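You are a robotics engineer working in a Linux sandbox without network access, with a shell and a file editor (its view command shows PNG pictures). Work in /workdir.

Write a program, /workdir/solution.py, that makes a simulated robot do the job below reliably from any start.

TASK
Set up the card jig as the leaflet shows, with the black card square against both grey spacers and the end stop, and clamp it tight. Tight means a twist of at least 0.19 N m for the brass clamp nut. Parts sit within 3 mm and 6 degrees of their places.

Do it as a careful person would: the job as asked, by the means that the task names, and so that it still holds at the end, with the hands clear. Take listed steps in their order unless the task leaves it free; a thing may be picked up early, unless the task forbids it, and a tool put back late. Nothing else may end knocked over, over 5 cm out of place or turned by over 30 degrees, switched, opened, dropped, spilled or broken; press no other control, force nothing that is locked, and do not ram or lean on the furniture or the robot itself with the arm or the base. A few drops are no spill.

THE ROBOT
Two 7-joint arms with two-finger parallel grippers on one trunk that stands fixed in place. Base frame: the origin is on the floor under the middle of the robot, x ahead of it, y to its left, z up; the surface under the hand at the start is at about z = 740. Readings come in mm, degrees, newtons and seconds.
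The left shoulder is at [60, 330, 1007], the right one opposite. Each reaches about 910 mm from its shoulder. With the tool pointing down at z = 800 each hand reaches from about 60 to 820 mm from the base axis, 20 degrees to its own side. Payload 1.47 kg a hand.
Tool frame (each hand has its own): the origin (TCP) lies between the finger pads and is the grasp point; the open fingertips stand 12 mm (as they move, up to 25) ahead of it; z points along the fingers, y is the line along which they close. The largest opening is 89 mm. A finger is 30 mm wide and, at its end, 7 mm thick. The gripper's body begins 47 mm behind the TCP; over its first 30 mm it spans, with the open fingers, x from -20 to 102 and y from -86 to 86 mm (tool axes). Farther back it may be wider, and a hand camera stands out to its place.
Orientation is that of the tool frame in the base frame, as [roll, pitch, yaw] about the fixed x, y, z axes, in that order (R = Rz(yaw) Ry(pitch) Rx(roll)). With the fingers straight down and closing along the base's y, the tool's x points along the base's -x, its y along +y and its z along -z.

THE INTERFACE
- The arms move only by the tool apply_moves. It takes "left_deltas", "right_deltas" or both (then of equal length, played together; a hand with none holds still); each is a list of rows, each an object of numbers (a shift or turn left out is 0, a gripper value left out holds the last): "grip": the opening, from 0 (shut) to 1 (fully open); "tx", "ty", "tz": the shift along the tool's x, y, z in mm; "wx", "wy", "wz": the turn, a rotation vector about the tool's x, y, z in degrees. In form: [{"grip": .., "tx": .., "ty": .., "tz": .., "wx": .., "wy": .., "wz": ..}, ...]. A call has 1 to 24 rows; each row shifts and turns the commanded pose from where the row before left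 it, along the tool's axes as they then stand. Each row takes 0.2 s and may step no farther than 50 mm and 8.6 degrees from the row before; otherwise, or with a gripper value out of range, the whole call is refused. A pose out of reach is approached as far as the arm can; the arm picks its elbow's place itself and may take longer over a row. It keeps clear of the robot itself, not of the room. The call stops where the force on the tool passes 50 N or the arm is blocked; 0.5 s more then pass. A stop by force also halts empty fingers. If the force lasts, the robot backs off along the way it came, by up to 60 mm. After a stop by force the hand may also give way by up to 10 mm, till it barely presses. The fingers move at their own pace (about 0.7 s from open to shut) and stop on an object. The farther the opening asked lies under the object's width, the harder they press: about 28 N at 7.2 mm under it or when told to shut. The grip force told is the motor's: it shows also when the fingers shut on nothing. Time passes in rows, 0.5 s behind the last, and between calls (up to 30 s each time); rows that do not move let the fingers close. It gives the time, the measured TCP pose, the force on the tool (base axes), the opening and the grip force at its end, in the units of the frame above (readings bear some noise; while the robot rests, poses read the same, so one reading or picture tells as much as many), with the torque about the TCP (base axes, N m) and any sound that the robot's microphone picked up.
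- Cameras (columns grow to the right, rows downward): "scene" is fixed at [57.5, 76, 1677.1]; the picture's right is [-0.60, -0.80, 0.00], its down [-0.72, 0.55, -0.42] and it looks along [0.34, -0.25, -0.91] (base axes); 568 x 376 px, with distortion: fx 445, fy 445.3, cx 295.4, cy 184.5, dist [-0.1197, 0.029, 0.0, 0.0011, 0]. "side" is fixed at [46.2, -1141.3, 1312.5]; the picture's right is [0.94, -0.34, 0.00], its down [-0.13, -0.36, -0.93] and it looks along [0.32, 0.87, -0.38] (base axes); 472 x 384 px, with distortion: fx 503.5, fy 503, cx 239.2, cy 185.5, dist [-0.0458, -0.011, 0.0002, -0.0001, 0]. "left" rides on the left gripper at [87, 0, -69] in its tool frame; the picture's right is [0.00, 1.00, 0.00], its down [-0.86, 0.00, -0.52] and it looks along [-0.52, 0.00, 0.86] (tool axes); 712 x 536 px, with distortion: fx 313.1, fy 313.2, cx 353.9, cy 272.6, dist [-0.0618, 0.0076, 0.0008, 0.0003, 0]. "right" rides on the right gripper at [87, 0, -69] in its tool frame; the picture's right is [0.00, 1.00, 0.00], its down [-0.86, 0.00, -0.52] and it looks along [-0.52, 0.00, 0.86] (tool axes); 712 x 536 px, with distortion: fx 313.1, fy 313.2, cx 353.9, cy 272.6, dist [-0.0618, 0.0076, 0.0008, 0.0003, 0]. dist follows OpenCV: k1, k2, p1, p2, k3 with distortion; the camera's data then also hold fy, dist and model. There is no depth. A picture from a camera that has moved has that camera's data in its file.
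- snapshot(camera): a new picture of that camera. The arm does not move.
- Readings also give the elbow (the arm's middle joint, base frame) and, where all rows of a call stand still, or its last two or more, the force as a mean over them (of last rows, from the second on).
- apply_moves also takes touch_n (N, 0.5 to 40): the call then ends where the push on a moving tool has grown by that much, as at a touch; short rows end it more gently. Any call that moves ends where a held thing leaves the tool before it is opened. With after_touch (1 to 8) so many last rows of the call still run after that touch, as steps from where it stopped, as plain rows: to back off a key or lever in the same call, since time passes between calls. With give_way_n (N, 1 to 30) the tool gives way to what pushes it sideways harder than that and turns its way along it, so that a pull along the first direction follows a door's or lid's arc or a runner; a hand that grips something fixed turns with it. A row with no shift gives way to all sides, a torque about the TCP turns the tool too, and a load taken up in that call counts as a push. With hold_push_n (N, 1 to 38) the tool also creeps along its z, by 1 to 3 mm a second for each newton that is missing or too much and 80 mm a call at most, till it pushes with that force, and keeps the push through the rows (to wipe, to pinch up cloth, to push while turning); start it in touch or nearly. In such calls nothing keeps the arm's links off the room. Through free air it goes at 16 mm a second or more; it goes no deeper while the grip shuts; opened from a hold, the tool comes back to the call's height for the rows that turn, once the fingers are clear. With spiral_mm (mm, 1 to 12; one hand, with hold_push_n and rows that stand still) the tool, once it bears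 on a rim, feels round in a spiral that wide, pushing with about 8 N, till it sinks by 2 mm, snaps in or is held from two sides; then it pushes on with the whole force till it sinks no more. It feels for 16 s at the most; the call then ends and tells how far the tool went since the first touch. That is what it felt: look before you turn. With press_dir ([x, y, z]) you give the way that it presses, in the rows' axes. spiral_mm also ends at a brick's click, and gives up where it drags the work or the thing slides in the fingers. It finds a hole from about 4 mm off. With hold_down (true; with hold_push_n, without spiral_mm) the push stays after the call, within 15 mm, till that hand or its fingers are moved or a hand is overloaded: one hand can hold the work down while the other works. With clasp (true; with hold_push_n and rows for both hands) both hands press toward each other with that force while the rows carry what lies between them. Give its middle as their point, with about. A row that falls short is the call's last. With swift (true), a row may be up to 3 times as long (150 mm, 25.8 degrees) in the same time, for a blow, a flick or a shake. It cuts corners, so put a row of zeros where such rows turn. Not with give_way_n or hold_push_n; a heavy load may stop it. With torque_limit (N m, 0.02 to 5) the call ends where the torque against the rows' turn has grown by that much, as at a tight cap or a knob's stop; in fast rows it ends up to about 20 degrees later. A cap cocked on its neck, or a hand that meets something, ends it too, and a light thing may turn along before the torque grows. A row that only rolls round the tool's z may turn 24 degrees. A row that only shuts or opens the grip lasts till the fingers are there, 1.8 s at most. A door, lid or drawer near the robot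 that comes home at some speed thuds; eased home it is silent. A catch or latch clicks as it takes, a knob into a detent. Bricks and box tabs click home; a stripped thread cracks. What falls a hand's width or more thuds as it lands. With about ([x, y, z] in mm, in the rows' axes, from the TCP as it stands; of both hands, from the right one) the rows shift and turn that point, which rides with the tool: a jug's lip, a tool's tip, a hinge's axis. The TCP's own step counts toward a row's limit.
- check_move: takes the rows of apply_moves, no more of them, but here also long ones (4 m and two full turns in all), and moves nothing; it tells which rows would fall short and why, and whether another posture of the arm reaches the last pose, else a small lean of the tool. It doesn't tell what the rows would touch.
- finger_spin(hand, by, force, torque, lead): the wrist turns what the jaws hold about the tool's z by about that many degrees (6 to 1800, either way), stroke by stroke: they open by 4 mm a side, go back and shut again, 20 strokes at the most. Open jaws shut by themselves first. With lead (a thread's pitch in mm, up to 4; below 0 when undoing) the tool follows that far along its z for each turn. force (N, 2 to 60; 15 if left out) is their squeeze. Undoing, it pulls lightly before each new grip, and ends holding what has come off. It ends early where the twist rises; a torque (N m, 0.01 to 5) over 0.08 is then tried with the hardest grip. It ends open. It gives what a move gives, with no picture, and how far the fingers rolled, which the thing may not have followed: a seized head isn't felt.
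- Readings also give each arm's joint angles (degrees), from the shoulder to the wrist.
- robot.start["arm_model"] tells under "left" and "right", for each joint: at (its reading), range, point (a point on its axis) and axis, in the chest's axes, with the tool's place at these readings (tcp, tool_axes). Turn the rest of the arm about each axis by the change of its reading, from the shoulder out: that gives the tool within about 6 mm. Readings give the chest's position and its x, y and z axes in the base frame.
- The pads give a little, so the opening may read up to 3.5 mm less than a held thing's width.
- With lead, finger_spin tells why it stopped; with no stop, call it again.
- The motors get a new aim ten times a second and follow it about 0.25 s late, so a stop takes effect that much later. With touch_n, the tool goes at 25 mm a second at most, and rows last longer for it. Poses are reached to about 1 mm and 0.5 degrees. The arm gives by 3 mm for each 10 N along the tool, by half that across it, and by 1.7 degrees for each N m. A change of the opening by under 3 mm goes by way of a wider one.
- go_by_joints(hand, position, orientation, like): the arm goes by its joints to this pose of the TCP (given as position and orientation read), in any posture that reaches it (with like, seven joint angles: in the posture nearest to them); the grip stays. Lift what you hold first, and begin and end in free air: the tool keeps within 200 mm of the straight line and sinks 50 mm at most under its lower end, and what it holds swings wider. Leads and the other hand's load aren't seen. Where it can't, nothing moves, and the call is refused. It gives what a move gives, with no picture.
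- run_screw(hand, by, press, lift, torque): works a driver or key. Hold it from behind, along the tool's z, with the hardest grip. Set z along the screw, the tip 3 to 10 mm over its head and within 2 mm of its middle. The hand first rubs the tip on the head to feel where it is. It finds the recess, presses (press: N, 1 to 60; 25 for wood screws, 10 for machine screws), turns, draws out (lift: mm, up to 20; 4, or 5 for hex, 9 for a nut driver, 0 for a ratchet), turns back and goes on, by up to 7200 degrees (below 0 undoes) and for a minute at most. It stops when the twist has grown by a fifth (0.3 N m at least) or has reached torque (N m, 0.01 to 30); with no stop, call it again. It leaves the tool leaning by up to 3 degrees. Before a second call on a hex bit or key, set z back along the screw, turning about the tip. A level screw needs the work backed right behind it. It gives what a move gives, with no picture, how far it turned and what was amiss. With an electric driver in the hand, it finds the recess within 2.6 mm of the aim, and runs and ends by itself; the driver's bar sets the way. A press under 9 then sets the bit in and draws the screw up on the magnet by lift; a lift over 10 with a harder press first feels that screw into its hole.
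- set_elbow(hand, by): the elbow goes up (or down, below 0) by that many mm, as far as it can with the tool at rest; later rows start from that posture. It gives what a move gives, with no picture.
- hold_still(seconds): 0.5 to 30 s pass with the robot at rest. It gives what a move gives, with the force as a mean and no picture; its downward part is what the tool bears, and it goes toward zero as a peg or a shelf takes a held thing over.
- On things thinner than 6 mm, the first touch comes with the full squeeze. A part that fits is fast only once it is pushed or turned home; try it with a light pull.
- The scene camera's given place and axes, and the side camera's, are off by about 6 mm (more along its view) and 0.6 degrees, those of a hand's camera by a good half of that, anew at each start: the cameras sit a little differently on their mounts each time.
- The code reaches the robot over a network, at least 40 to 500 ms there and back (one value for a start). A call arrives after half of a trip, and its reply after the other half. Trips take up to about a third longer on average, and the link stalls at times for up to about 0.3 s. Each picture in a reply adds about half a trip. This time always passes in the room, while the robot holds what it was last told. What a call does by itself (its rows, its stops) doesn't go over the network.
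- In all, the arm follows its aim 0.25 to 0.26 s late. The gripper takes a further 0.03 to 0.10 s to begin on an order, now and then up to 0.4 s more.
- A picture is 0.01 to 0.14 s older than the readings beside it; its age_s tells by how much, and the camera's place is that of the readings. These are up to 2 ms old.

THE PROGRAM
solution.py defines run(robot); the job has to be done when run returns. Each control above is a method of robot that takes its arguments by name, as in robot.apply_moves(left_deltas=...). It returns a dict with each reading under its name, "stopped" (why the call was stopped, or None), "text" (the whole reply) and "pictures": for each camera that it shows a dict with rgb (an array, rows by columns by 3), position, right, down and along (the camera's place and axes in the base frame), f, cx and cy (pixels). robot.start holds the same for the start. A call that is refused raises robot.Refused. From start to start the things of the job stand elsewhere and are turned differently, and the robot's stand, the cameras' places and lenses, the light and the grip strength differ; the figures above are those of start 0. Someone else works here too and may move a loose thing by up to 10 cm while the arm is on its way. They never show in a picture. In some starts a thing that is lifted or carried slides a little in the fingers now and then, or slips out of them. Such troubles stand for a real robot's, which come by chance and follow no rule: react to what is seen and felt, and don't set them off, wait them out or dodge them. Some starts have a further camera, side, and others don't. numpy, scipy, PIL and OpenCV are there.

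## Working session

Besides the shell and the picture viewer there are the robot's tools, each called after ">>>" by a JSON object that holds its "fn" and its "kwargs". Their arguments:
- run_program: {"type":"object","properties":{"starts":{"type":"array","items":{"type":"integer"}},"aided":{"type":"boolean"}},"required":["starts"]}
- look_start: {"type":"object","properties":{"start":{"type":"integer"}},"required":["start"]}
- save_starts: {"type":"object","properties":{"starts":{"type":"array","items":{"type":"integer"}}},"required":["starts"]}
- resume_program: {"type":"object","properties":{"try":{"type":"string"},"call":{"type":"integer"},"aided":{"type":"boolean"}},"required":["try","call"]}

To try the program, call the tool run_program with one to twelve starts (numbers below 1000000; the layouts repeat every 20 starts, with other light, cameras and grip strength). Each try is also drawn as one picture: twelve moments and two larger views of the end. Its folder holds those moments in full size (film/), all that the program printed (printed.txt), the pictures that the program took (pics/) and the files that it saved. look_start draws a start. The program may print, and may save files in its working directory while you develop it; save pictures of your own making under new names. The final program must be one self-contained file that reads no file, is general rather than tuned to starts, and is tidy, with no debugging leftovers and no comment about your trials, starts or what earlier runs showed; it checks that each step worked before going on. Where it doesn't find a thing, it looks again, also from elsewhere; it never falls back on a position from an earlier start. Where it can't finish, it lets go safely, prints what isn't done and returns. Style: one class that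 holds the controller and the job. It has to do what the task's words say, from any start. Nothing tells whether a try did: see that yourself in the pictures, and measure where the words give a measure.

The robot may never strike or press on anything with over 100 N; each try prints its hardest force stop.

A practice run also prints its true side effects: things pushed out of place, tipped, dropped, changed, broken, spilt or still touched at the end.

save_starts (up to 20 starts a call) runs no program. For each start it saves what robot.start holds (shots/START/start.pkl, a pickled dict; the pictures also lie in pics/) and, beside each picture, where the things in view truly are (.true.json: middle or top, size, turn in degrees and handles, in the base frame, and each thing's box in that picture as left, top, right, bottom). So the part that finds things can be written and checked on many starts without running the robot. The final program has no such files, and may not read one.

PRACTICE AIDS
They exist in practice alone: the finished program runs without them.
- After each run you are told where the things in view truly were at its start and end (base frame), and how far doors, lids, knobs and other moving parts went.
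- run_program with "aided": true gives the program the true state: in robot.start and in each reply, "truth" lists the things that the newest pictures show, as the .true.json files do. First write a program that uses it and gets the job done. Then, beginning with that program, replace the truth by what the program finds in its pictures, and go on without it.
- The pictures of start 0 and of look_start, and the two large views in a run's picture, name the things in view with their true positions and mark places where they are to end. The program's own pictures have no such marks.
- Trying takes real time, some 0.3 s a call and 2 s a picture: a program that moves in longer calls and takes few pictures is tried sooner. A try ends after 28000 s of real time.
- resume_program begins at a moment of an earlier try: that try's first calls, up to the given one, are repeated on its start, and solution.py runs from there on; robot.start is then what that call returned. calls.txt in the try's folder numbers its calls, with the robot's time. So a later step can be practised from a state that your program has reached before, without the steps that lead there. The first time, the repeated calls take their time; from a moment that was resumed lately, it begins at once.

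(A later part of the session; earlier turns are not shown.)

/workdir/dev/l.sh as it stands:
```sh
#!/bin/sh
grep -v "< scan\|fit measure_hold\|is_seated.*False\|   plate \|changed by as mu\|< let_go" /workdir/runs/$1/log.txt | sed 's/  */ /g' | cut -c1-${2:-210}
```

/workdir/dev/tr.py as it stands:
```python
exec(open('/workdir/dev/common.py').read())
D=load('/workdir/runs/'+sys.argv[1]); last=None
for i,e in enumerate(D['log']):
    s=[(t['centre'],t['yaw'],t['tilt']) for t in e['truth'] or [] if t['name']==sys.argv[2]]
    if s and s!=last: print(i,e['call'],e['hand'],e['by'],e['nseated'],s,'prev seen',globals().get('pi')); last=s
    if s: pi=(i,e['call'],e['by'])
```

>>> {"fn": "run_program", "kwargs": {"starts": [121,122,123,125,128,130,132,133,138,139], "aided": true}}

```text
start 121: the program ran to its end; ended at 1086 s after 394 calls; force stops 0; side effects: none; picture: runs/024_start121/film.png
truly, at the start (base frame, mm): riser block middle [459.0, 47.0, 754.0], turned -88.0 degrees; end stop middle [501.0, -269.0, 758.0], turned -89.0 degrees; grey spacer middle [670.0, 232.0, 748.0], turned 58.0 degrees; grey spacer middle [666.0, 128.0, 748.0], turned -30.0 degrees; metal card middle [563.0, 45.0, 760.0], turned -90.0 degrees; toe clamp middle [570.0, -251.0, 759.0], turned -90.0 degrees; brass clamp nut middle [427.0, -106.0, 755.0], turned -163.0 degrees; jig plate middle [522.0, -101.0, 771.0], turned -90.0 degrees; guide bush middle [447.0, 235.0, 758.0], turned -90.0 degrees; card jig board middle [515.0, -105.0, 751.0], turned -90.0 degrees; suction cup middle [447.0, 295.0, 759.0], turned -90.0 degrees; flange disc middle [465.0, 150.0, 752.0], turned -80.0 degrees; cup stem middle [555.0, 195.0, 770.0], turned -90.0 degrees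; steel flange nut middle [447.0, 355.0, 755.0], turned -90.0 degrees; hose fitting middle [555.0, 135.0, 765.0], turned -90.0 degrees; flange stand middle [537.0, 338.0, 787.0], turned -90.0 degrees
truly, at the end (base frame, mm): riser block middle [520.0, -93.0, 766.0], turned -90.0 degrees; end stop middle [573.0, -94.0, 770.0], turned -90.0 degrees; grey spacer middle [492.0, -51.0, 768.0], turned -29.0 degrees; grey spacer middle [548.0, -51.0, 768.0], turned 47.0 degrees; metal card middle [520.0, -92.0, 772.0], turned -90.0 degrees; toe clamp middle [520.0, -147.0, 770.0], turned -91.0 degrees; brass clamp nut middle [519.0, -144.0, 788.0], turned 80.0 degrees; suction cup middle [447.0, 295.0, 759.0], turned -90.0 degrees; steel flange nut middle [447.0, 355.0, 755.0], turned -90.0 degrees; steel flange nut middle [447.0, 415.0, 755.0], turned -90.0 degrees; guide bush middle [447.0, 235.0, 758.0], turned -90.0 degrees; flange stand middle [537.0, 338.0, 787.0], turned -90.0 degrees; suction head board middle [515.0, 325.0, 755.0], turned -90.0 degrees; flange disc middle [465.0, 150.0, 752.0], turned -80.0 degrees; suction arm middle [512.0, 503.0, 761.0], turned 0.0 degrees; cup stem middle [555.0, 195.0, 770.0], turned -90.0 degrees
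The end stop slipped out of the fingers.
The toe clamp slipped out of the fingers.
The toe clamp slipped out of the fingers.
The brass nut slipped out of the fingers.
The card is square and clamped tight.
SUMMARY seated 7 plate [0. 0. 0. 0. 0. 0.]

start 122: the program ran to its end; ended at 1122 s after 399 calls; force stops 0; side effects: none; picture: runs/024_start122/film.png
truly, at the start (base frame, mm): riser block middle [480.0, 91.0, 752.0], turned 18.0 degrees; end stop middle [376.0, -200.0, 758.0], turned 107.0 degrees; grey spacer middle [499.0, 278.0, 748.0], turned 1.0 degrees; grey spacer middle [510.0, 188.0, 748.0], turned -137.0 degrees; metal card middle [414.0, 94.0, 762.0], turned -91.0 degrees; toe clamp middle [489.0, -186.0, 745.0], turned -83.0 degrees; brass clamp nut middle [281.0, -212.0, 755.0], turned -155.0 degrees; jig plate middle [372.0, -51.0, 771.0], turned -90.0 degrees; cup stem middle [405.0, 245.0, 770.0], turned -90.0 degrees; card jig board middle [365.0, -55.0, 751.0], turned -90.0 degrees; hose fitting middle [405.0, 185.0, 765.0], turned -90.0 degrees; flange disc middle [315.0, 200.0, 752.0], turned -80.0 degrees; guide bush middle [297.0, 285.0, 758.0], turned -90.0 degrees; card jig leaflet middle [630.0, -59.0, 864.0], turned -91.0 degrees; suction cup middle [297.0, 345.0, 759.0], turned -90.0 degrees; flange stand middle [387.0, 388.0, 787.0], turned -90.0 degrees
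truly, at the end (base frame, mm): riser block middle [370.0, -43.0, 766.0], turned 90.0 degrees; end stop middle [423.0, -43.0, 770.0], turned -90.0 degrees; grey spacer middle [342.0, -1.0, 768.0], turned -86.0 degrees; grey spacer middle [398.0, -1.0, 768.0], turned -57.0 degrees; metal card middle [371.0, -42.0, 772.0], turned -90.0 degrees; toe clamp middle [398.0, -111.0, 758.0], turned -99.0 degrees; brass clamp nut middle [281.0, -212.0, 755.0], turned -155.0 degrees; suction cup middle [297.0, 345.0, 759.0], turned -90.0 degrees; guide bush middle [297.0, 285.0, 758.0], turned -90.0 degrees; cup stem middle [405.0, 245.0, 770.0], turned -90.0 degrees; flange stand middle [387.0, 388.0, 787.0], turned -90.0 degrees; steel flange nut middle [297.0, 405.0, 755.0], turned -90.0 degrees; suction head board middle [365.0, 375.0, 755.0], turned -90.0 degrees; steel flange nut middle [297.0, 465.0, 755.0], turned -90.0 degrees; flange disc middle [315.0, 200.0, 752.0], turned -80.0 degrees; hose fitting middle [405.0, 185.0, 765.0], turned -90.0 degrees
truly, parts that move: amber laser shield slides from 0 (shut) to 165 (open) mm: 165 at the start, 165 to 165 on the way, 165 at the end
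The end stop slipped out of the fingers.
The black card slipped out of the fingers.
The toe clamp slipped out of the fingers.
Not finished: the toe clamp could not be put in its place. Still to do: toe clamp, brass nut, clamping.
SUMMARY seated 5 plate [0. 0. 0. 0. 0. 0.]

start 123: the program ran to its end; ended at 1395 s after 499 calls; force stops 0; side effects: none; picture: runs/024_start123/film.png
truly, at the start (base frame, mm): riser block middle [309.0, 97.0, 754.0], turned -88.0 degrees; end stop middle [309.0, -193.0, 758.0], turned 165.0 degrees; grey spacer middle [503.0, 243.0, 748.0], turned -10.0 degrees; grey spacer middle [500.0, 195.0, 748.0], turned -1.0 degrees; metal card middle [413.0, 95.0, 760.0], turned -90.0 degrees; toe clamp middle [399.0, -181.0, 759.0], turned 148.0 degrees; brass clamp nut middle [485.0, -202.0, 747.0], turned 127.0 degrees; jig plate middle [372.0, -51.0, 771.0], turned -90.0 degrees; card jig leaflet middle [635.0, -55.0, 864.0], turned -90.0 degrees; card jig board middle [365.0, -55.0, 751.0], turned -90.0 degrees; cup stem middle [405.0, 245.0, 770.0], turned -90.0 degrees; hose fitting middle [405.0, 185.0, 765.0], turned -90.0 degrees; guide bush middle [297.0, 285.0, 758.0], turned -90.0 degrees; flange disc middle [315.0, 200.0, 752.0], turned -80.0 degrees; suction cup middle [297.0, 345.0, 759.0], turned -90.0 degrees; flange stand middle [387.0, 388.0, 787.0], turned -90.0 degrees
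truly, at the end (base frame, mm): riser block middle [369.0, -43.0, 766.0], turned -90.0 degrees; end stop middle [422.0, -44.0, 770.0], turned 90.0 degrees; grey spacer middle [342.0, -1.0, 768.0], turned -74.0 degrees; grey spacer middle [398.0, -1.0, 768.0], turned 126.0 degrees; metal card middle [370.0, -42.0, 772.0], turned -91.0 degrees; toe clamp middle [370.0, -96.0, 770.0], turned -91.0 degrees; brass clamp nut middle [369.0, -93.0, 788.0], turned 28.0 degrees; suction cup middle [297.0, 345.0, 759.0], turned -90.0 degrees; guide bush middle [297.0, 285.0, 758.0], turned -90.0 degrees; cup stem middle [405.0, 245.0, 770.0], turned -90.0 degrees; flange stand middle [387.0, 388.0, 787.0], turned -90.0 degrees; steel flange nut middle [297.0, 405.0, 755.0], turned -90.0 degrees; suction head board middle [365.0, 375.0, 755.0], turned -90.0 degrees; steel flange nut middle [297.0, 465.0, 755.0], turned -90.0 degrees; flange disc middle [315.0, 200.0, 752.0], turned -80.0 degrees; hose fitting middle [405.0, 185.0, 765.0], turned -90.0 degrees
The grey spacer slipped out of the fingers.
The end stop slipped out of the fingers.
The black card slipped out of the fingers.
The toe clamp slipped out of the fingers.
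The brass nut slipped out of the fingers.
The brass nut slipped out of the fingers.
The brass nut slipped out of the fingers.
The brass nut slipped out of the fingers.
The card is square and clamped tight.
SUMMARY seated 7 plate [0. 0. 0. 0. 0. 0.]

start 125: the program ran to its end; ended at 1262 s after 414 calls; force stops 0; side effects: none; picture: runs/024_start125/film.png
truly, at the start (base frame, mm): riser block middle [377.0, 141.0, 754.0], turned 49.0 degrees; end stop middle [421.0, -159.0, 758.0], turned 139.0 degrees; grey spacer middle [570.0, 294.0, 748.0], turned 20.0 degrees; grey spacer middle [568.0, 230.0, 748.0], turned 10.0 degrees; metal card middle [463.0, 145.0, 760.0], turned -90.0 degrees; toe clamp middle [553.0, -118.0, 745.0], turned 125.0 degrees; brass clamp nut middle [316.0, -79.0, 755.0], turned 112.0 degrees; cup stem middle [455.0, 295.0, 770.0], turned -90.0 degrees; guide bush middle [347.0, 335.0, 758.0], turned -90.0 degrees; hose fitting middle [455.0, 235.0, 765.0], turned -90.0 degrees; flange disc middle [365.0, 250.0, 752.0], turned -80.0 degrees; jig plate middle [423.0, 0.0, 771.0], turned -90.0 degrees; suction cup middle [347.0, 395.0, 759.0], turned -90.0 degrees; card jig board middle [415.0, -5.0, 751.0], turned -90.0 degrees; flange stand middle [437.0, 438.0, 787.0], turned -90.0 degrees; steel flange nut middle [347.0, 455.0, 755.0], turned -90.0 degrees
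truly, at the end (base frame, mm): riser block middle [419.0, 7.0, 766.0], turned 89.0 degrees; end stop middle [472.0, 6.0, 770.0], turned 90.0 degrees; grey spacer middle [392.0, 50.0, 768.0], turned 20.0 degrees; grey spacer middle [447.0, 49.0, 768.0], turned 68.0 degrees; metal card middle [420.0, 8.0, 772.0], turned -90.0 degrees; toe clamp middle [419.0, -46.0, 770.0], turned -90.0 degrees; brass clamp nut middle [419.0, -43.0, 788.0], turned 138.0 degrees; suction cup middle [347.0, 395.0, 759.0], turned -90.0 degrees; guide bush middle [347.0, 335.0, 758.0], turned -90.0 degrees; steel flange nut middle [347.0, 455.0, 755.0], turned -90.0 degrees; cup stem middle [455.0, 295.0, 770.0], turned -90.0 degrees; flange stand middle [437.0, 438.0, 787.0], turned -90.0 degrees; suction head board middle [415.0, 425.0, 755.0], turned -90.0 degrees; flange disc middle [365.0, 250.0, 752.0], turned -80.0 degrees; steel flange nut middle [347.0, 515.0, 755.0], turned -90.0 degrees; hose fitting middle [455.0, 235.0, 765.0], turned -90.0 degrees
The grey spacer slipped out of the fingers.
The end stop slipped out of the fingers.
The black card slipped out of the fingers.
The black card slipped out of the fingers.
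The toe clamp slipped out of the fingers.
The toe clamp slipped out of the fingers.
The card is square and clamped tight.
SUMMARY seated 7 plate [0. 0. 0. 0. 0. 0.]

start 128: the program ran to its end; ended at 1221 s after 402 calls; force stops 0; side effects: none; picture: runs/024_start128/film.png
truly, at the start (base frame, mm): riser block middle [309.0, 47.0, 754.0], turned -88.0 degrees; end stop middle [387.0, -254.0, 758.0], turned -12.0 degrees; grey spacer middle [520.0, 265.0, 748.0], turned 127.0 degrees; grey spacer middle [507.0, 98.0, 748.0], turned -153.0 degrees; metal card middle [413.0, 45.0, 760.0], turned -90.0 degrees; toe clamp middle [469.0, -268.0, 749.0], turned 125.0 degrees; brass clamp nut middle [502.0, -144.0, 747.0], turned -141.0 degrees; cup stem middle [405.0, 195.0, 770.0], turned -90.0 degrees; hose fitting middle [405.0, 135.0, 765.0], turned -90.0 degrees; flange disc middle [315.0, 150.0, 752.0], turned -80.0 degrees; guide bush middle [297.0, 235.0, 758.0], turned -90.0 degrees; card jig leaflet middle [635.0, -105.0, 864.0], turned -90.0 degrees; jig plate middle [373.0, -100.0, 771.0], turned -90.0 degrees; card jig board middle [365.0, -105.0, 751.0], turned -90.0 degrees; suction cup middle [297.0, 295.0, 759.0], turned -90.0 degrees; flange stand middle [387.0, 338.0, 787.0], turned -90.0 degrees
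truly, at the end (base frame, mm): riser block middle [370.0, -93.0, 766.0], turned -90.0 degrees; end stop middle [423.0, -93.0, 770.0], turned 90.0 degrees; grey spacer middle [342.0, -51.0, 768.0], turned 36.0 degrees; grey spacer middle [398.0, -51.0, 768.0], turned -72.0 degrees; metal card middle [371.0, -92.0, 772.0], turned -90.0 degrees; toe clamp middle [370.0, -147.0, 770.0], turned -90.0 degrees; brass clamp nut middle [370.0, -143.0, 788.0], turned -11.0 degrees; suction cup middle [297.0, 295.0, 759.0], turned -90.0 degrees; flange stand middle [387.0, 338.0, 787.0], turned -90.0 degrees; steel flange nut middle [297.0, 355.0, 755.0], turned -90.0 degrees; guide bush middle [297.0, 235.0, 758.0], turned -90.0 degrees; steel flange nut middle [297.0, 415.0, 755.0], turned -90.0 degrees; suction head board middle [365.0, 325.0, 755.0], turned -90.0 degrees; cup stem middle [405.0, 195.0, 770.0], turned -90.0 degrees; suction arm middle [362.0, 503.0, 761.0], turned 0.0 degrees; flange disc middle [315.0, 150.0, 752.0], turned -80.0 degrees
truly, parts that move: amber laser shield slides from 0 (shut) to 165 (open) mm: 165 at the start, 165 to 165 on the way, 165 at the end
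The end stop slipped out of the fingers.
The toe clamp slipped out of the fingers.
The toe clamp slipped out of the fingers.
The brass nut slipped out of the fingers.
The card is square and clamped tight.
SUMMARY seated 7 plate [0. 0. 0. 0. 0. 0.]

start 130: the program ran to its end; ended at 1683 s after 565 calls; force stops 0; side effects: none; picture: runs/024_start130/film.png
truly, at the start (base frame, mm): riser block middle [409.0, 97.0, 754.0], turned -88.0 degrees; end stop middle [446.0, -209.0, 758.0], turned 68.0 degrees; grey spacer middle [607.0, 318.0, 748.0], turned -147.0 degrees; grey spacer middle [615.0, 201.0, 748.0], turned -89.0 degrees; metal card middle [513.0, 95.0, 760.0], turned -90.0 degrees; toe clamp middle [539.0, -206.0, 759.0], turned -18.0 degrees; brass clamp nut middle [378.0, 18.0, 755.0], turned -176.0 degrees; flange stand middle [487.0, 388.0, 787.0], turned -90.0 degrees; suction cup middle [397.0, 345.0, 759.0], turned -90.0 degrees; steel flange nut middle [397.0, 405.0, 755.0], turned -90.0 degrees; suction head board middle [465.0, 375.0, 755.0], turned -90.0 degrees; cup stem middle [505.0, 245.0, 770.0], turned -90.0 degrees; steel flange nut middle [397.0, 465.0, 755.0], turned -90.0 degrees; guide bush middle [397.0, 285.0, 758.0], turned -90.0 degrees; suction arm middle [462.0, 553.0, 761.0], turned 0.0 degrees; hose fitting middle [505.0, 185.0, 765.0], turned -90.0 degrees
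truly, at the end (base frame, mm): riser block middle [471.0, -43.0, 766.0], turned -90.0 degrees; end stop middle [523.0, -43.0, 770.0], turned 90.0 degrees; grey spacer middle [442.0, 0.0, 768.0], turned 163.0 degrees; grey spacer middle [498.0, -1.0, 768.0], turned -9.0 degrees; metal card middle [471.0, -42.0, 772.0], turned -90.0 degrees; toe clamp middle [470.0, -96.0, 770.0], turned -90.0 degrees; brass clamp nut middle [470.0, -93.0, 788.0], turned -49.0 degrees; suction cup middle [397.0, 345.0, 759.0], turned -90.0 degrees; guide bush middle [397.0, 285.0, 758.0], turned -90.0 degrees; steel flange nut middle [397.0, 405.0, 755.0], turned -90.0 degrees; steel flange nut middle [397.0, 465.0, 755.0], turned -90.0 degrees; flange stand middle [487.0, 388.0, 787.0], turned -90.0 degrees; flange disc middle [415.0, 200.0, 752.0], turned -80.0 degrees; suction head board middle [465.0, 375.0, 755.0], turned -90.0 degrees; cup stem middle [505.0, 245.0, 770.0], turned -90.0 degrees; hose fitting middle [505.0, 185.0, 765.0], turned -90.0 degrees
The end stop slipped out of the fingers.
The black card slipped out of the fingers.
The toe clamp slipped out of the fingers.
The toe clamp slipped out of the fingers.
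The brass nut slipped out of the fingers.
The brass nut slipped out of the fingers.
The card is square and clamped tight.
SUMMARY seated 7 plate [0. 0. 0. 0. 0. 0.]

start 132: the program ran to its end; ended at 1043 s after 375 calls; force stops 0; side effects: none; picture: runs/024_start132/film.png
truly, at the start (base frame, mm): riser block middle [486.0, 48.0, 754.0], turned -18.0 degrees; end stop middle [488.0, -227.0, 758.0], turned 135.0 degrees; grey spacer middle [710.0, 192.0, 748.0], turned -14.0 degrees; grey spacer middle [702.0, 142.0, 748.0], turned -10.0 degrees; metal card middle [613.0, 45.0, 760.0], turned -90.0 degrees; toe clamp middle [710.0, -269.0, 751.0], turned -125.0 degrees; brass clamp nut middle [701.0, -56.0, 747.0], turned -179.0 degrees; guide bush middle [497.0, 235.0, 758.0], turned -90.0 degrees; suction cup middle [497.0, 295.0, 759.0], turned -90.0 degrees; steel flange nut middle [497.0, 355.0, 755.0], turned -90.0 degrees; cup stem middle [605.0, 195.0, 770.0], turned -90.0 degrees; flange disc middle [515.0, 150.0, 752.0], turned -80.0 degrees; flange stand middle [587.0, 338.0, 787.0], turned -90.0 degrees; suction head board middle [565.0, 325.0, 755.0], turned -90.0 degrees; steel flange nut middle [497.0, 415.0, 755.0], turned -90.0 degrees; hose fitting middle [605.0, 135.0, 765.0], turned -90.0 degrees
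truly, at the end (base frame, mm): riser block middle [570.0, -93.0, 766.0], turned -90.0 degrees; end stop middle [623.0, -93.0, 770.0], turned -90.0 degrees; grey spacer middle [542.0, -51.0, 768.0], turned -106.0 degrees; grey spacer middle [598.0, -51.0, 768.0], turned 91.0 degrees; metal card middle [571.0, -92.0, 772.0], turned -90.0 degrees; toe clamp middle [570.0, -148.0, 770.0], turned -90.0 degrees; brass clamp nut middle [570.0, -144.0, 788.0], turned 110.0 degrees; suction cup middle [497.0, 295.0, 759.0], turned -90.0 degrees; steel flange nut middle [497.0, 355.0, 755.0], turned -90.0 degrees; guide bush middle [497.0, 235.0, 758.0], turned -90.0 degrees; steel flange nut middle [497.0, 415.0, 755.0], turned -90.0 degrees; flange stand middle [587.0, 338.0, 787.0], turned -90.0 degrees; suction head board middle [565.0, 325.0, 755.0], turned -90.0 degrees; flange disc middle [515.0, 150.0, 752.0], turned -80.0 degrees; suction arm middle [562.0, 503.0, 761.0], turned 0.0 degrees; cup stem middle [605.0, 195.0, 770.0], turned -90.0 degrees
The end stop slipped out of the fingers.
The black card slipped out of the fingers.
The toe clamp slipped out of the fingers.
The toe clamp slipped out of the fingers.
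The brass nut slipped out of the fingers.
The brass nut slipped out of the fingers.
The card is square and clamped tight.
SUMMARY seated 7 plate [0. 0. 0. 0. 0. 0.]

start 133: the program ran to its end; ended at 1531 s after 534 calls; force stops 0; side effects: none; picture: runs/024_start133/film.png
truly, at the start (base frame, mm): riser block middle [359.0, 47.0, 754.0], turned -88.0 degrees; end stop middle [403.0, -218.0, 758.0], turned 16.0 degrees; grey spacer middle [561.0, 206.0, 748.0], turned 17.0 degrees; grey spacer middle [551.0, 104.0, 748.0], turned -154.0 degrees; metal card middle [463.0, 45.0, 760.0], turned -90.0 degrees; toe clamp middle [467.0, -233.0, 759.0], turned 101.0 degrees; brass clamp nut middle [557.0, -142.0, 747.0], turned 68.0 degrees; cup stem middle [455.0, 195.0, 770.0], turned -90.0 degrees; jig plate middle [422.0, -101.0, 771.0], turned -90.0 degrees; hose fitting middle [455.0, 135.0, 765.0], turned -90.0 degrees; card jig board middle [415.0, -105.0, 751.0], turned -90.0 degrees; flange stand middle [437.0, 338.0, 787.0], turned -90.0 degrees; guide bush middle [347.0, 235.0, 758.0], turned -90.0 degrees; suction cup middle [347.0, 295.0, 759.0], turned -90.0 degrees; suction head board middle [415.0, 325.0, 755.0], turned -90.0 degrees; flange disc middle [365.0, 150.0, 752.0], turned -80.0 degrees
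truly, at the end (base frame, mm): riser block middle [420.0, -94.0, 766.0], turned -90.0 degrees; end stop middle [473.0, -94.0, 770.0], turned 90.0 degrees; grey spacer middle [392.0, -51.0, 768.0], turned -72.0 degrees; grey spacer middle [448.0, -51.0, 768.0], turned -72.0 degrees; metal card middle [421.0, -92.0, 772.0], turned 90.0 degrees; toe clamp middle [420.0, -147.0, 770.0], turned -90.0 degrees; brass clamp nut middle [420.0, -143.0, 788.0], turned 75.0 degrees; suction cup middle [347.0, 295.0, 759.0], turned -90.0 degrees; steel flange nut middle [347.0, 355.0, 755.0], turned -90.0 degrees; guide bush middle [347.0, 235.0, 758.0], turned -90.0 degrees; flange stand middle [437.0, 338.0, 787.0], turned -90.0 degrees; steel flange nut middle [347.0, 415.0, 755.0], turned -90.0 degrees; suction head board middle [415.0, 325.0, 755.0], turned -90.0 degrees; cup stem middle [455.0, 195.0, 770.0], turned -90.0 degrees; suction arm middle [412.0, 503.0, 761.0], turned 0.0 degrees; flange disc middle [365.0, 150.0, 752.0], turned -80.0 degrees
truly, parts that move: amber laser shield slides from 0 (shut) to 165 (open) mm: 165 at the start, 165 to 165 on the way, 165 at the end
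The end stop slipped out of the fingers.
The black card slipped out of the fingers.
The toe clamp slipped out of the fingers.
The toe clamp slipped out of the fingers.
The brass nut slipped out of the fingers.
The brass nut slipped out of the fingers.
The card is square and clamped tight.
SUMMARY seated 7 plate [0. 0. 0. 0. 0. 0.]

start 138: the program ran to its end; ended at 1126 s after 402 calls; force stops 0; side effects: none; picture: runs/024_start138/film.png
truly, at the start (base frame, mm): riser block middle [451.0, 5.0, 754.0], turned 79.0 degrees; end stop middle [510.0, -295.0, 758.0], turned -95.0 degrees; grey spacer middle [649.0, 223.0, 748.0], turned 115.0 degrees; grey spacer middle [653.0, 19.0, 748.0], turned 159.0 degrees; metal card middle [563.0, -5.0, 760.0], turned -90.0 degrees; toe clamp middle [639.0, -167.0, 745.0], turned -97.0 degrees; brass clamp nut middle [600.0, -319.0, 755.0], turned 99.0 degrees; guide bush middle [447.0, 185.0, 758.0], turned -90.0 degrees; flange disc middle [465.0, 100.0, 752.0], turned -80.0 degrees; jig plate middle [522.0, -151.0, 771.0], turned -90.0 degrees; suction cup middle [447.0, 245.0, 759.0], turned -90.0 degrees; card jig board middle [515.0, -155.0, 751.0], turned -90.0 degrees; cup stem middle [555.0, 145.0, 770.0], turned -90.0 degrees; hose fitting middle [555.0, 85.0, 765.0], turned -90.0 degrees; steel flange nut middle [447.0, 305.0, 755.0], turned -90.0 degrees; suction head board middle [515.0, 275.0, 755.0], turned -90.0 degrees
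truly, at the end (base frame, mm): riser block middle [521.0, -142.0, 766.0], turned 90.0 degrees; end stop middle [573.0, -143.0, 770.0], turned -90.0 degrees; grey spacer middle [492.0, -100.0, 768.0], turned 36.0 degrees; grey spacer middle [548.0, -100.0, 768.0], turned -108.0 degrees; metal card middle [521.0, -141.0, 772.0], turned -90.0 degrees; toe clamp middle [520.0, -197.0, 770.0], turned -90.0 degrees; brass clamp nut middle [520.0, -193.0, 788.0], turned 109.0 degrees; steel flange nut middle [447.0, 305.0, 755.0], turned -90.0 degrees; steel flange nut middle [447.0, 365.0, 755.0], turned -90.0 degrees; suction cup middle [447.0, 245.0, 759.0], turned -90.0 degrees; guide bush middle [447.0, 185.0, 758.0], turned -90.0 degrees; flange stand middle [537.0, 288.0, 787.0], turned -90.0 degrees; suction arm middle [512.0, 453.0, 761.0], turned 0.0 degrees; suction head board middle [515.0, 275.0, 755.0], turned -90.0 degrees; flange disc middle [465.0, 100.0, 752.0], turned -80.0 degrees; cup stem middle [555.0, 145.0, 770.0], turned -90.0 degrees
truly, parts that move: amber laser shield slides from 0 (shut) to 165 (open) mm: 165 at the start, 165 to 165 on the way, 165 at the end
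The end stop slipped out of the fingers.
The black card slipped out of the fingers.
The brass nut slipped out of the fingers.
The brass nut slipped out of the fingers.
Not finished: the brass nut was not found. Still to do: brass nut, clamping.
SUMMARY seated 6 plate [0. 0. 0. 0. 0. 0.]

start 139: the program ran to its end; ended at 1150 s after 380 calls; force stops 0; side effects: none; picture: runs/024_start139/film.png
truly, at the start (base frame, mm): riser block middle [447.0, 12.0, 754.0], turned 90.0 degrees; end stop middle [527.0, -319.0, 758.0], turned 99.0 degrees; grey spacer middle [649.0, 235.0, 748.0], turned 105.0 degrees; grey spacer middle [653.0, 63.0, 748.0], turned 14.0 degrees; metal card middle [563.0, -5.0, 760.0], turned -90.0 degrees; toe clamp middle [627.0, -299.0, 749.0], turned -164.0 degrees; brass clamp nut middle [425.0, -101.0, 755.0], turned 30.0 degrees; guide bush middle [447.0, 185.0, 758.0], turned -90.0 degrees; suction cup middle [447.0, 245.0, 759.0], turned -90.0 degrees; cup stem middle [555.0, 145.0, 770.0], turned -90.0 degrees; flange disc middle [465.0, 100.0, 752.0], turned -80.0 degrees; steel flange nut middle [447.0, 305.0, 755.0], turned -90.0 degrees; hose fitting middle [555.0, 85.0, 765.0], turned -90.0 degrees; flange stand middle [537.0, 288.0, 787.0], turned -90.0 degrees; suction head board middle [515.0, 275.0, 755.0], turned -90.0 degrees; steel flange nut middle [447.0, 365.0, 755.0], turned -90.0 degrees
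truly, at the end (base frame, mm): riser block middle [520.0, -143.0, 766.0], turned 90.0 degrees; end stop middle [573.0, -143.0, 770.0], turned 90.0 degrees; grey spacer middle [492.0, -101.0, 768.0], turned 16.0 degrees; grey spacer middle [548.0, -101.0, 768.0], turned 97.0 degrees; metal card middle [521.0, -142.0, 772.0], turned 90.0 degrees; toe clamp middle [520.0, -196.0, 770.0], turned -90.0 degrees; brass clamp nut middle [520.0, -193.0, 788.0], turned -101.0 degrees; steel flange nut middle [447.0, 305.0, 755.0], turned -90.0 degrees; steel flange nut middle [447.0, 365.0, 755.0], turned -90.0 degrees; suction cup middle [447.0, 245.0, 759.0], turned -90.0 degrees; guide bush middle [447.0, 185.0, 758.0], turned -90.0 degrees; flange stand middle [537.0, 288.0, 787.0], turned -90.0 degrees; suction arm middle [512.0, 453.0, 761.0], turned 0.0 degrees; suction head board middle [515.0, 275.0, 755.0], turned -90.0 degrees; flange disc middle [465.0, 100.0, 752.0], turned -80.0 degrees; cup stem middle [555.0, 145.0, 770.0], turned -90.0 degrees
The end stop slipped out of the fingers.
The black card slipped out of the fingers.
The toe clamp slipped out of the fingers.
The toe clamp slipped out of the fingers.
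The brass nut slipped out of the fingers.
The brass nut slipped out of the fingers.
The card is square and clamped tight.
SUMMARY seated 7 plate [-0.1  0.1  0.   0.   0.  -0.1]
```

```bash
cd /workdir && dev/l.sh 024_start122 230 | awk '/DROPPED toe/{f=1} f' | head -120
```

```text
[617 c231] DROPPED toe clamp [ -2.5 -46.2 44.5 0.4 0.1 -89.9]
[618 c232] !! travel failed right [ -2.5 -56.9 64.9 -180. -0.1 90. ] at [ -2.7 -57.4 67.6 179.7 -0.2 90.1] (23.30, -2.90, 12.40, 146.40, 1.00, 36.10, -55.20) stretch 312.02 wrist 125.64
[618 c232] < push_on_pins -> False [ -2.6 -46.4 44.3 0.3 0.1 -89.9]
[618 c232] > give_up_hold
The toe clamp slipped out of the fingers.
[621 c234] < give_up_hold -> None
[639 c240] < inspect toe clamp [ -2.6 -46.4 10.5 0.3 0.1 -89.9] -> ([ 25.6 -60.6 -2.2 1.3 -1.8 -99.9], (view, view))
[639 c240] < plan [ 25.6 -60.6 -2.2 1.3 -1.8 -99.9] seating -> {part=toe clamp hand=right room=3.50 held=[ -3.5 0. 29.5 180. 0. -0. ] across=22.00 cost=23.14 pinch=False target=[ -2.5 -45.9 10.5 0. 0. -90. ]}
[660 c244] fit take toe clamp [ 25.4 -60.1 -1.6 0.5 -0.4 -99.5] 1.00 moved [-0.1 0.1 0. -0. 0. -0.1] pic 51
[664 c247] < take -> False held [ -3.5 0. 29.5 180. 0. -0. ] w 28.90
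[687 c254] < inspect toe clamp [ 25.6 -60.6 -2.2 1.3 -1.8 -99.9] -> ([ 25.4 -60.2 -2.1 1.1 -1.4 -99.6], (view, view))
[687 c254] < plan [ 25.4 -60.2 -2.1 1.1 -1.4 -99.6] seating -> {part=toe clamp hand=right room=3.50 held=[ -7. 0. 29.5 180. 0. 180. ] across=22.00 cost=24.32 pinch=False target=[ -2.5 -45.9 10.5 0. 0. -90. ]}
[704 c257] fit take toe clamp [ 25.9 -60.6 -2.2 0.9 -1.2 -99.7] 1.00 moved [ 0.2 0.4 -0. -0. -0. 0. ] pic 54
[707 c259] < take -> False held [ -7. 0. 29.5 180. 0. 180. ] w 29.20
[722 c265] < inspect toe clamp [ 25.4 -60.2 -2.1 1.1 -1.4 -99.6] -> ([ 25.5 -60.3 -1.8 1.3 -1.2 -99.6], (view, view))
[722 c265] < plan [ 25.5 -60.3 -1.8 1.3 -1.2 -99.6] seating -> {part=toe clamp hand=left room=3.50 held=[ -3.5 0. 29.5 180. 0. -0. ] across=22.00 cost=24.14 pinch=False target=[ -2.5 -45.9 10.5 0. 0. -90. ]}
[744 c270] fit take toe clamp [ 26. -60.1 -1.9 0.7 -0.5 -99.7] 0.98 moved [-0.1 0.4 0. -0. 0. -0.3] pic 57
[748 c273] < take -> False held [ -3.5 0. 29.5 180. 0. -0. ] w 28.80
 call 276 go_by_joints right [-13.1, -39.0, -4.3, 137.1, -2.3, 81.8, -137.3] -> [17.2, -2.9, 23.9, 116.4, 1.2, 66.2, -141.0]
[769 c282] < inspect toe clamp [ 25.5 -60.3 -1.8 1.3 -1.2 -99.6] -> ([ 25.4 -60.2 -1.1 1. -1.2 -99.5], (view, view))
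[769 c282] < plan [ 25.4 -60.2 -1.1 1. -1.2 -99.5] seating -> {part=toe clamp hand=left room=3.50 held=[ -7. 0. 29.5 180. 0. 180. ] across=22.00 cost=24.88 pinch=False target=[ -2.5 -45.9 10.5 0. 0. -90. ]}
[794 c288] fit take toe clamp [ 25.7 -60.5 -1.5 1.1 -1.1 -99.6] 0.99 moved [ 0.2 0.1 -0. -0. 0. -0.1] pic 60
[799 c292] < take -> False held [ -7. 0. 29.5 180. 0. 180. ] w 28.60
 call 296 go_by_joints right [-16.7, -38.5, -1.6, 137.1, -0.9, 81.3, -139.2] -> [14.1, -2.8, 27.5, 116.0, 1.0, 66.5, -140.6]
[823 c302] < inspect toe clamp [ 25.4 -60.2 -1.1 1. -1.2 -99.5] -> ([ 25.3 -60.4 -2.1 1.2 -1.4 -99.6], (view, view))
[823 c302] < plan [ 25.3 -60.4 -2.1 1.2 -1.4 -99.6] seating -> {part=toe clamp hand=right room=3.50 held=[ 7. 0. 29.5 180. 0. -0. ] across=22.00 cost=31.93 pinch=False target=[ -2.5 -45.9 10.5 0. 0. -90. ]}
[847 c306] fit take toe clamp [ 25.3 -60.1 -1.7 0.6 -0.4 -99.4] 1.00 moved [-0.1 0.1 0. -0. 0. -0.1] pic 63
[851 c308] < take -> False held [ 7. 0. 29.5 180. 0. -0. ] w 28.80
[874 c315] < inspect toe clamp [ 25.3 -60.4 -2.1 1.2 -1.4 -99.6] -> ([ 25.2 -60.2 -1.6 1. -1.3 -99.5], (view, view))
[874 c315] < plan [ 25.2 -60.2 -1.6 1. -1.3 -99.5] seating -> {part=toe clamp hand=right room=3.50 held=[ -7. 0. 29.5 180. 0. 180. ] across=22.00 cost=32.58 pinch=False target=[ -2.5 -45.9 10.5 0. 0. -90. ]}
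[892 c318] fit take toe clamp [ 25.5 -60.5 -2.2 1.1 -1.4 -99.7] 0.98 moved [ 0.1 0.2 -0. 0. 0. 0. ] pic 66
[896 c320] < take -> False held [ -7. 0. 29.5 180. 0. 180. ] w 29.20
[912 c326] < inspect toe clamp [ 25.2 -60.2 -1.6 1. -1.3 -99.5] -> ([ 25.4 -60.3 -1.9 0.9 -1.4 -99.6], (view, view))
[912 c326] < plan [ 25.4 -60.3 -1.9 0.9 -1.4 -99.6] seating -> {part=toe clamp hand=left room=3.50 held=[ 7. 0. 29.5 180. 0. -0. ] across=22.00 cost=32.53 pinch=False target=[ -2.5 -45.9 10.5 0. 0. -90. ]}
[936 c331] fit take toe clamp [ 25.3 -60.3 -1.9 0.3 -0.6 -99.5] 0.98 moved [ 0. 0. 0. -0. 0. -0.1] pic 69
[942 c336] < take -> False held [ 7. 0. 29.5 180. 0. -0. ] w 28.90
 call 339 go_by_joints right [-13.8, -38.7, -3.8, 136.7, -2.2, 81.9, -137.8] -> [16.6, -3.0, 24.5, 116.3, 1.5, 66.4, -141.3]
[962 c345] < inspect toe clamp [ 25.4 -60.3 -1.9 0.9 -1.4 -99.6] -> ([ 25.3 -60.5 -2.2 1.1 -0.9 -99.4], (view, view))
[962 c345] < plan [ 25.3 -60.5 -2.2 1.1 -0.9 -99.4] seating -> {part=toe clamp hand=left room=3.50 held=[ -7. 0. 29.5 180. 0. 180. ] across=22.00 cost=33.83 pinch=False target=[ -2.5 -45.9 10.5 0. 0. -90. ]}
[986 c351] fit take toe clamp [ 25.3 -60.7 -1.9 1. -1. -99.5] 1.00 moved [ 0.2 0.1 -0. -0. -0. -0. ] pic 72
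[989 c353] < take -> False held [ -7. 0. 29.5 180. 0. 180. ] w 28.90
 call 357 go_by_joints right [-16.0, -38.7, -1.9, 137.2, -1.2, 81.7, -138.5] -> [14.4, -3.1, 26.7, 116.4, 1.5, 66.3, -141.0]
[1013 c363] < inspect toe clamp [ 25.3 -60.5 -2.2 1.1 -0.9 -99.4] -> ([ 24.9 -60.2 -1.1 0.8 -1.1 -99.5], (view, view))
[1013 c363] < plan [ 24.9 -60.2 -1.1 0.8 -1.1 -99.5] seating -> {part=toe clamp hand=right room=3.50 held=[ 7. 0. 29.5 180. 0. -0. ] across=22.00 cost=40.63 pinch=False target=[ -2.5 -45.9 10.5 0. 0. -90. ]}
[1033 c367] fit take toe clamp [ 25.4 -60.1 -1.7 0.5 -0.4 -99.5] 1.00 moved [-0.1 0.2 0. -0. 0. -0.2] pic 75
[1039 c372] < take -> False held [ 7. 0. 29.5 180. 0. -0. ] w 28.90
[1060 c379] < inspect toe clamp [ 24.9 -60.2 -1.1 0.8 -1.1 -99.5] -> ([ 25.2 -60.2 -1.7 1.1 -1.1 -99.5], (view, view))
[1060 c379] < plan [ 25.2 -60.2 -1.7 1.1 -1.1 -99.5] seating -> {part=toe clamp hand=right room=3.50 held=[ -7. 0. 29.5 180. 0. 180. ] across=22.00 cost=40.68 pinch=False target=[ -2.5 -45.9 10.5 0. 0. -90. ]}
[1074 c382] fit take toe clamp [ 25.3 -60.3 -1.9 1.1 -1.1 -99.6] 1.00 moved [ 0. 0. -0. -0. 0. -0.] pic 78
[1078 c384] < take -> False held [ -7. 0. 29.5 180. 0. 180. ] w 29.20
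[1093 c390] < inspect toe clamp [ 25.2 -60.2 -1.7 1.1 -1.1 -99.5] -> ([ 24.8 -60. -0.9 0.4 -1.8 -99.5], (view, view))
[1093 c390] < plan [ 24.8 -60. -0.9 0.4 -1.8 -99.5] seating -> {part=toe clamp hand=left room=3.50 held=[ 7. 0. 29.5 180. 0. -0. ] across=22.00 cost=41.37 pinch=False target=[ -2.5 -45.9 10.5 0. 0. -90. ]}
[1114 c395] fit take toe clamp [ 25.2 -60.6 -1.8 0.8 -0.7 -99.5] 0.99 moved [ 0.3 0.1 0. -0. 0. -0.1] pic 81
[1118 c397] < take -> False held [ 7. 0. 29.5 180. 0. -0. ] w 28.80
Not finished: the toe clamp could not be put in its place. Still to do: toe clamp, brass nut, clamping.
[1122 c399] end; real 2584.77 cpu 528.56 pictures 82
SUMMARY seated 5 plate [0. 0. 0. 0. 0. 0.]
```

```bash
cd /workdir && dev/l.sh 024_start138 230 | awk '/DROPPED brass/{f=1} f' | head -80; python dev/tr.py 024_start138 'brass clamp nut' | tail -20
```

```text
[718 c259] DROPPED brass nut [ 43.4 -117.4 39.1 0.5 0.8 -137.1]
[719 c260] !! travel failed right [ -2.9 -43.2 72.4 180. -0.1 -119.9] at [ 43.5 -116.6 60.4 179.6 -0.9 43. ] (27.70, 19.90, -21.40, 119.20, 11.00, 41.70, -43.80) stretch 409.90 wrist 316.39
[719 c260] < push_on_pins -> False [ 43.3 -117. 39. 0.4 0.8 -137. ]
[719 c260] > give_up_hold
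The brass nut slipped out of the fingers.
[722 c262] < give_up_hold -> None
[735 c268] < inspect brass nut [ 43.3 -117. -5. 0.4 0.8 -137. ] -> ([ 48.3 -122. 10.4 0.3 -0.1 -2. ], (view, view))
[735 c268] < plan [ 48.3 -122. 10.4 0.3 -0.1 -2. ] seating -> {part=brass nut hand=right room=7 held=[ 0. -0. 22.9 180. 0. 165. ] across=24.00 cost=0.09 pinch=False target=[ -2.5 -42.5 28. 0. 0. 75. ]}
[741 c270] fit take brass nut [ 48.2 -122.2 10.6 0.6 0.6 -3.3] 0.99 moved [ 0. -0.2 -0. -0. -0. -0. ] pic 58
[747 c274] < take -> True held [ -0.7 0. 22.7 180. 0.1 164.7] w 22.90
[751 c276] DROPPED brass nut [ 40.8 -109.7 40.7 0.7 0.6 -50. ]
[752 c277] !! travel failed right [ -2.8 -43.1 73.7 -180. -0.1 -120.3] at [ 40.3 -109.5 63.4 179.5 -0.8 114.8] (18.30, 18.60, -11.10, 119.00, 6.50, 42.70, -111.90) stretch 410.31 wrist 316.73
[752 c277] < push_on_pins -> False [ 40.7 -109.7 40.6 0.7 0.6 -49.9]
[752 c277] > give_up_hold
The brass nut slipped out of the fingers.
[755 c279] < give_up_hold -> None
[768 c285] < inspect brass nut [ 40.7 -109.7 -5. 0.7 0.6 -49.9] -> ([ 47.5 -89.9 -0.7 38.7 -8.7 16. ], (view, view))
[768 c285] < plan [ 47.5 -89.9 -0.7 38.7 -8.7 16. ] seating -> {part=brass nut hand=right room=7 held=[ -6.7 0. 26.8 -164. 0. 90. ] across=24.00 cost=20.57 pinch=False target=[ -2.5 -42.5 28. 0. 0. 90. ]}
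[783 c287] fit take brass nut [ 48.1 -89.7 -0.8 38.8 -8.4 16.1] 0.64 moved [ 0.4 0. -0.1 0. 0.1 0.1] pic 61
[789 c290] < take -> True held [ -6.9 0. 26.6 -164.2 -0. 90.1] w 22.70
[795 c293] < measure_hold -> True [ -6.2 -0.1 26.1 -165.2 -0. 90.1] pic 62
[803 c298] < push_on_pins -> True [ -2.5 -42.9 36.8 -0.2 -0.4 89.9]
[806 c301] fit place brass nut [ -2.8 -42.2 37. -0.3 -0.4 89.9] 0.28 moved [ 0.7 0.3 0.2 -0.1 -0. -0. ] pic 63
[819 c307] < inspect brass nut [ -2.8 -42.2 37. -0.3 -0.4 89.9] -> None
 call 327 go_by_joints left [67.1, -62.2, -38.2, 135.6, -33.6, 98.7, -98.8] -> [20.7, -3.2, 24.9, 116.2, 1.3, 66.6, -140.7]
 call 338 go_by_joints right [-4.7, -31.4, -23.4, 130.1, -12.0, 79.5, -127.6] -> [-1.6, -2.9, 22.2, 116.1, 1.2, 66.6, -140.6]
[951 c347] < inspect brass nut [-11.6 -71.2 12.2 90. 0. 90.7] -> None
[986 c359] < inspect brass nut [ -4.2 -49.2 7.8 -180. -0. -1.1] -> None
[1013 c368] < inspect brass nut [ 1.4 -60.6 10.4 93.6 1. 89.9] -> None
[1046 c380] < inspect brass nut [ -6. -36.2 11.7 -175.5 7. 7.5] -> None
[1107 c398] < inspect brass nut [ -16.9 -57.6 7.6 -171.7 2. 0.1] -> None
Not finished: the brass nut was not found. Still to do: brass nut, clamping.
[1126 c402] end; real 2668.77 cpu 554.06 pictures 96
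SUMMARY seated 6 plate [0. 0. 0. 0. 0. 0.]
0 5 right ['look_at', 'ready', 'run', 'run'] 0 [([600.0, -319.0, 755.0], 99.0, 0)] prev seen None
56 265 right ['look_at', 'inspect', 'g', 'search'] 6 [([571.0, -273.0, 769.0], -15.0, 0)] prev seen (55, 253, ['take', 'g', 'place', 'run'])
59 282 right ['look_at', 'inspect', 'g', 'search'] 6 [([571.0, -244.0, 761.0], 37.0, 141)] prev seen (58, 270, ['take', 'g', 'place', 'run'])
62 293 right ['carry', 'line_up', 'push_on_pins', 'g'] 6 [([522.0, -193.0, 815.0], 110.0, 179)] prev seen (61, 287, ['take', 'g', 'place', 'run'])
63 301 right ['place', 'run', 'run', '<module>'] 6 [([520.0, -193.0, 788.0], 109.0, 180)] prev seen (62, 293, ['carry', 'line_up', 'push_on_pins', 'g'])
```

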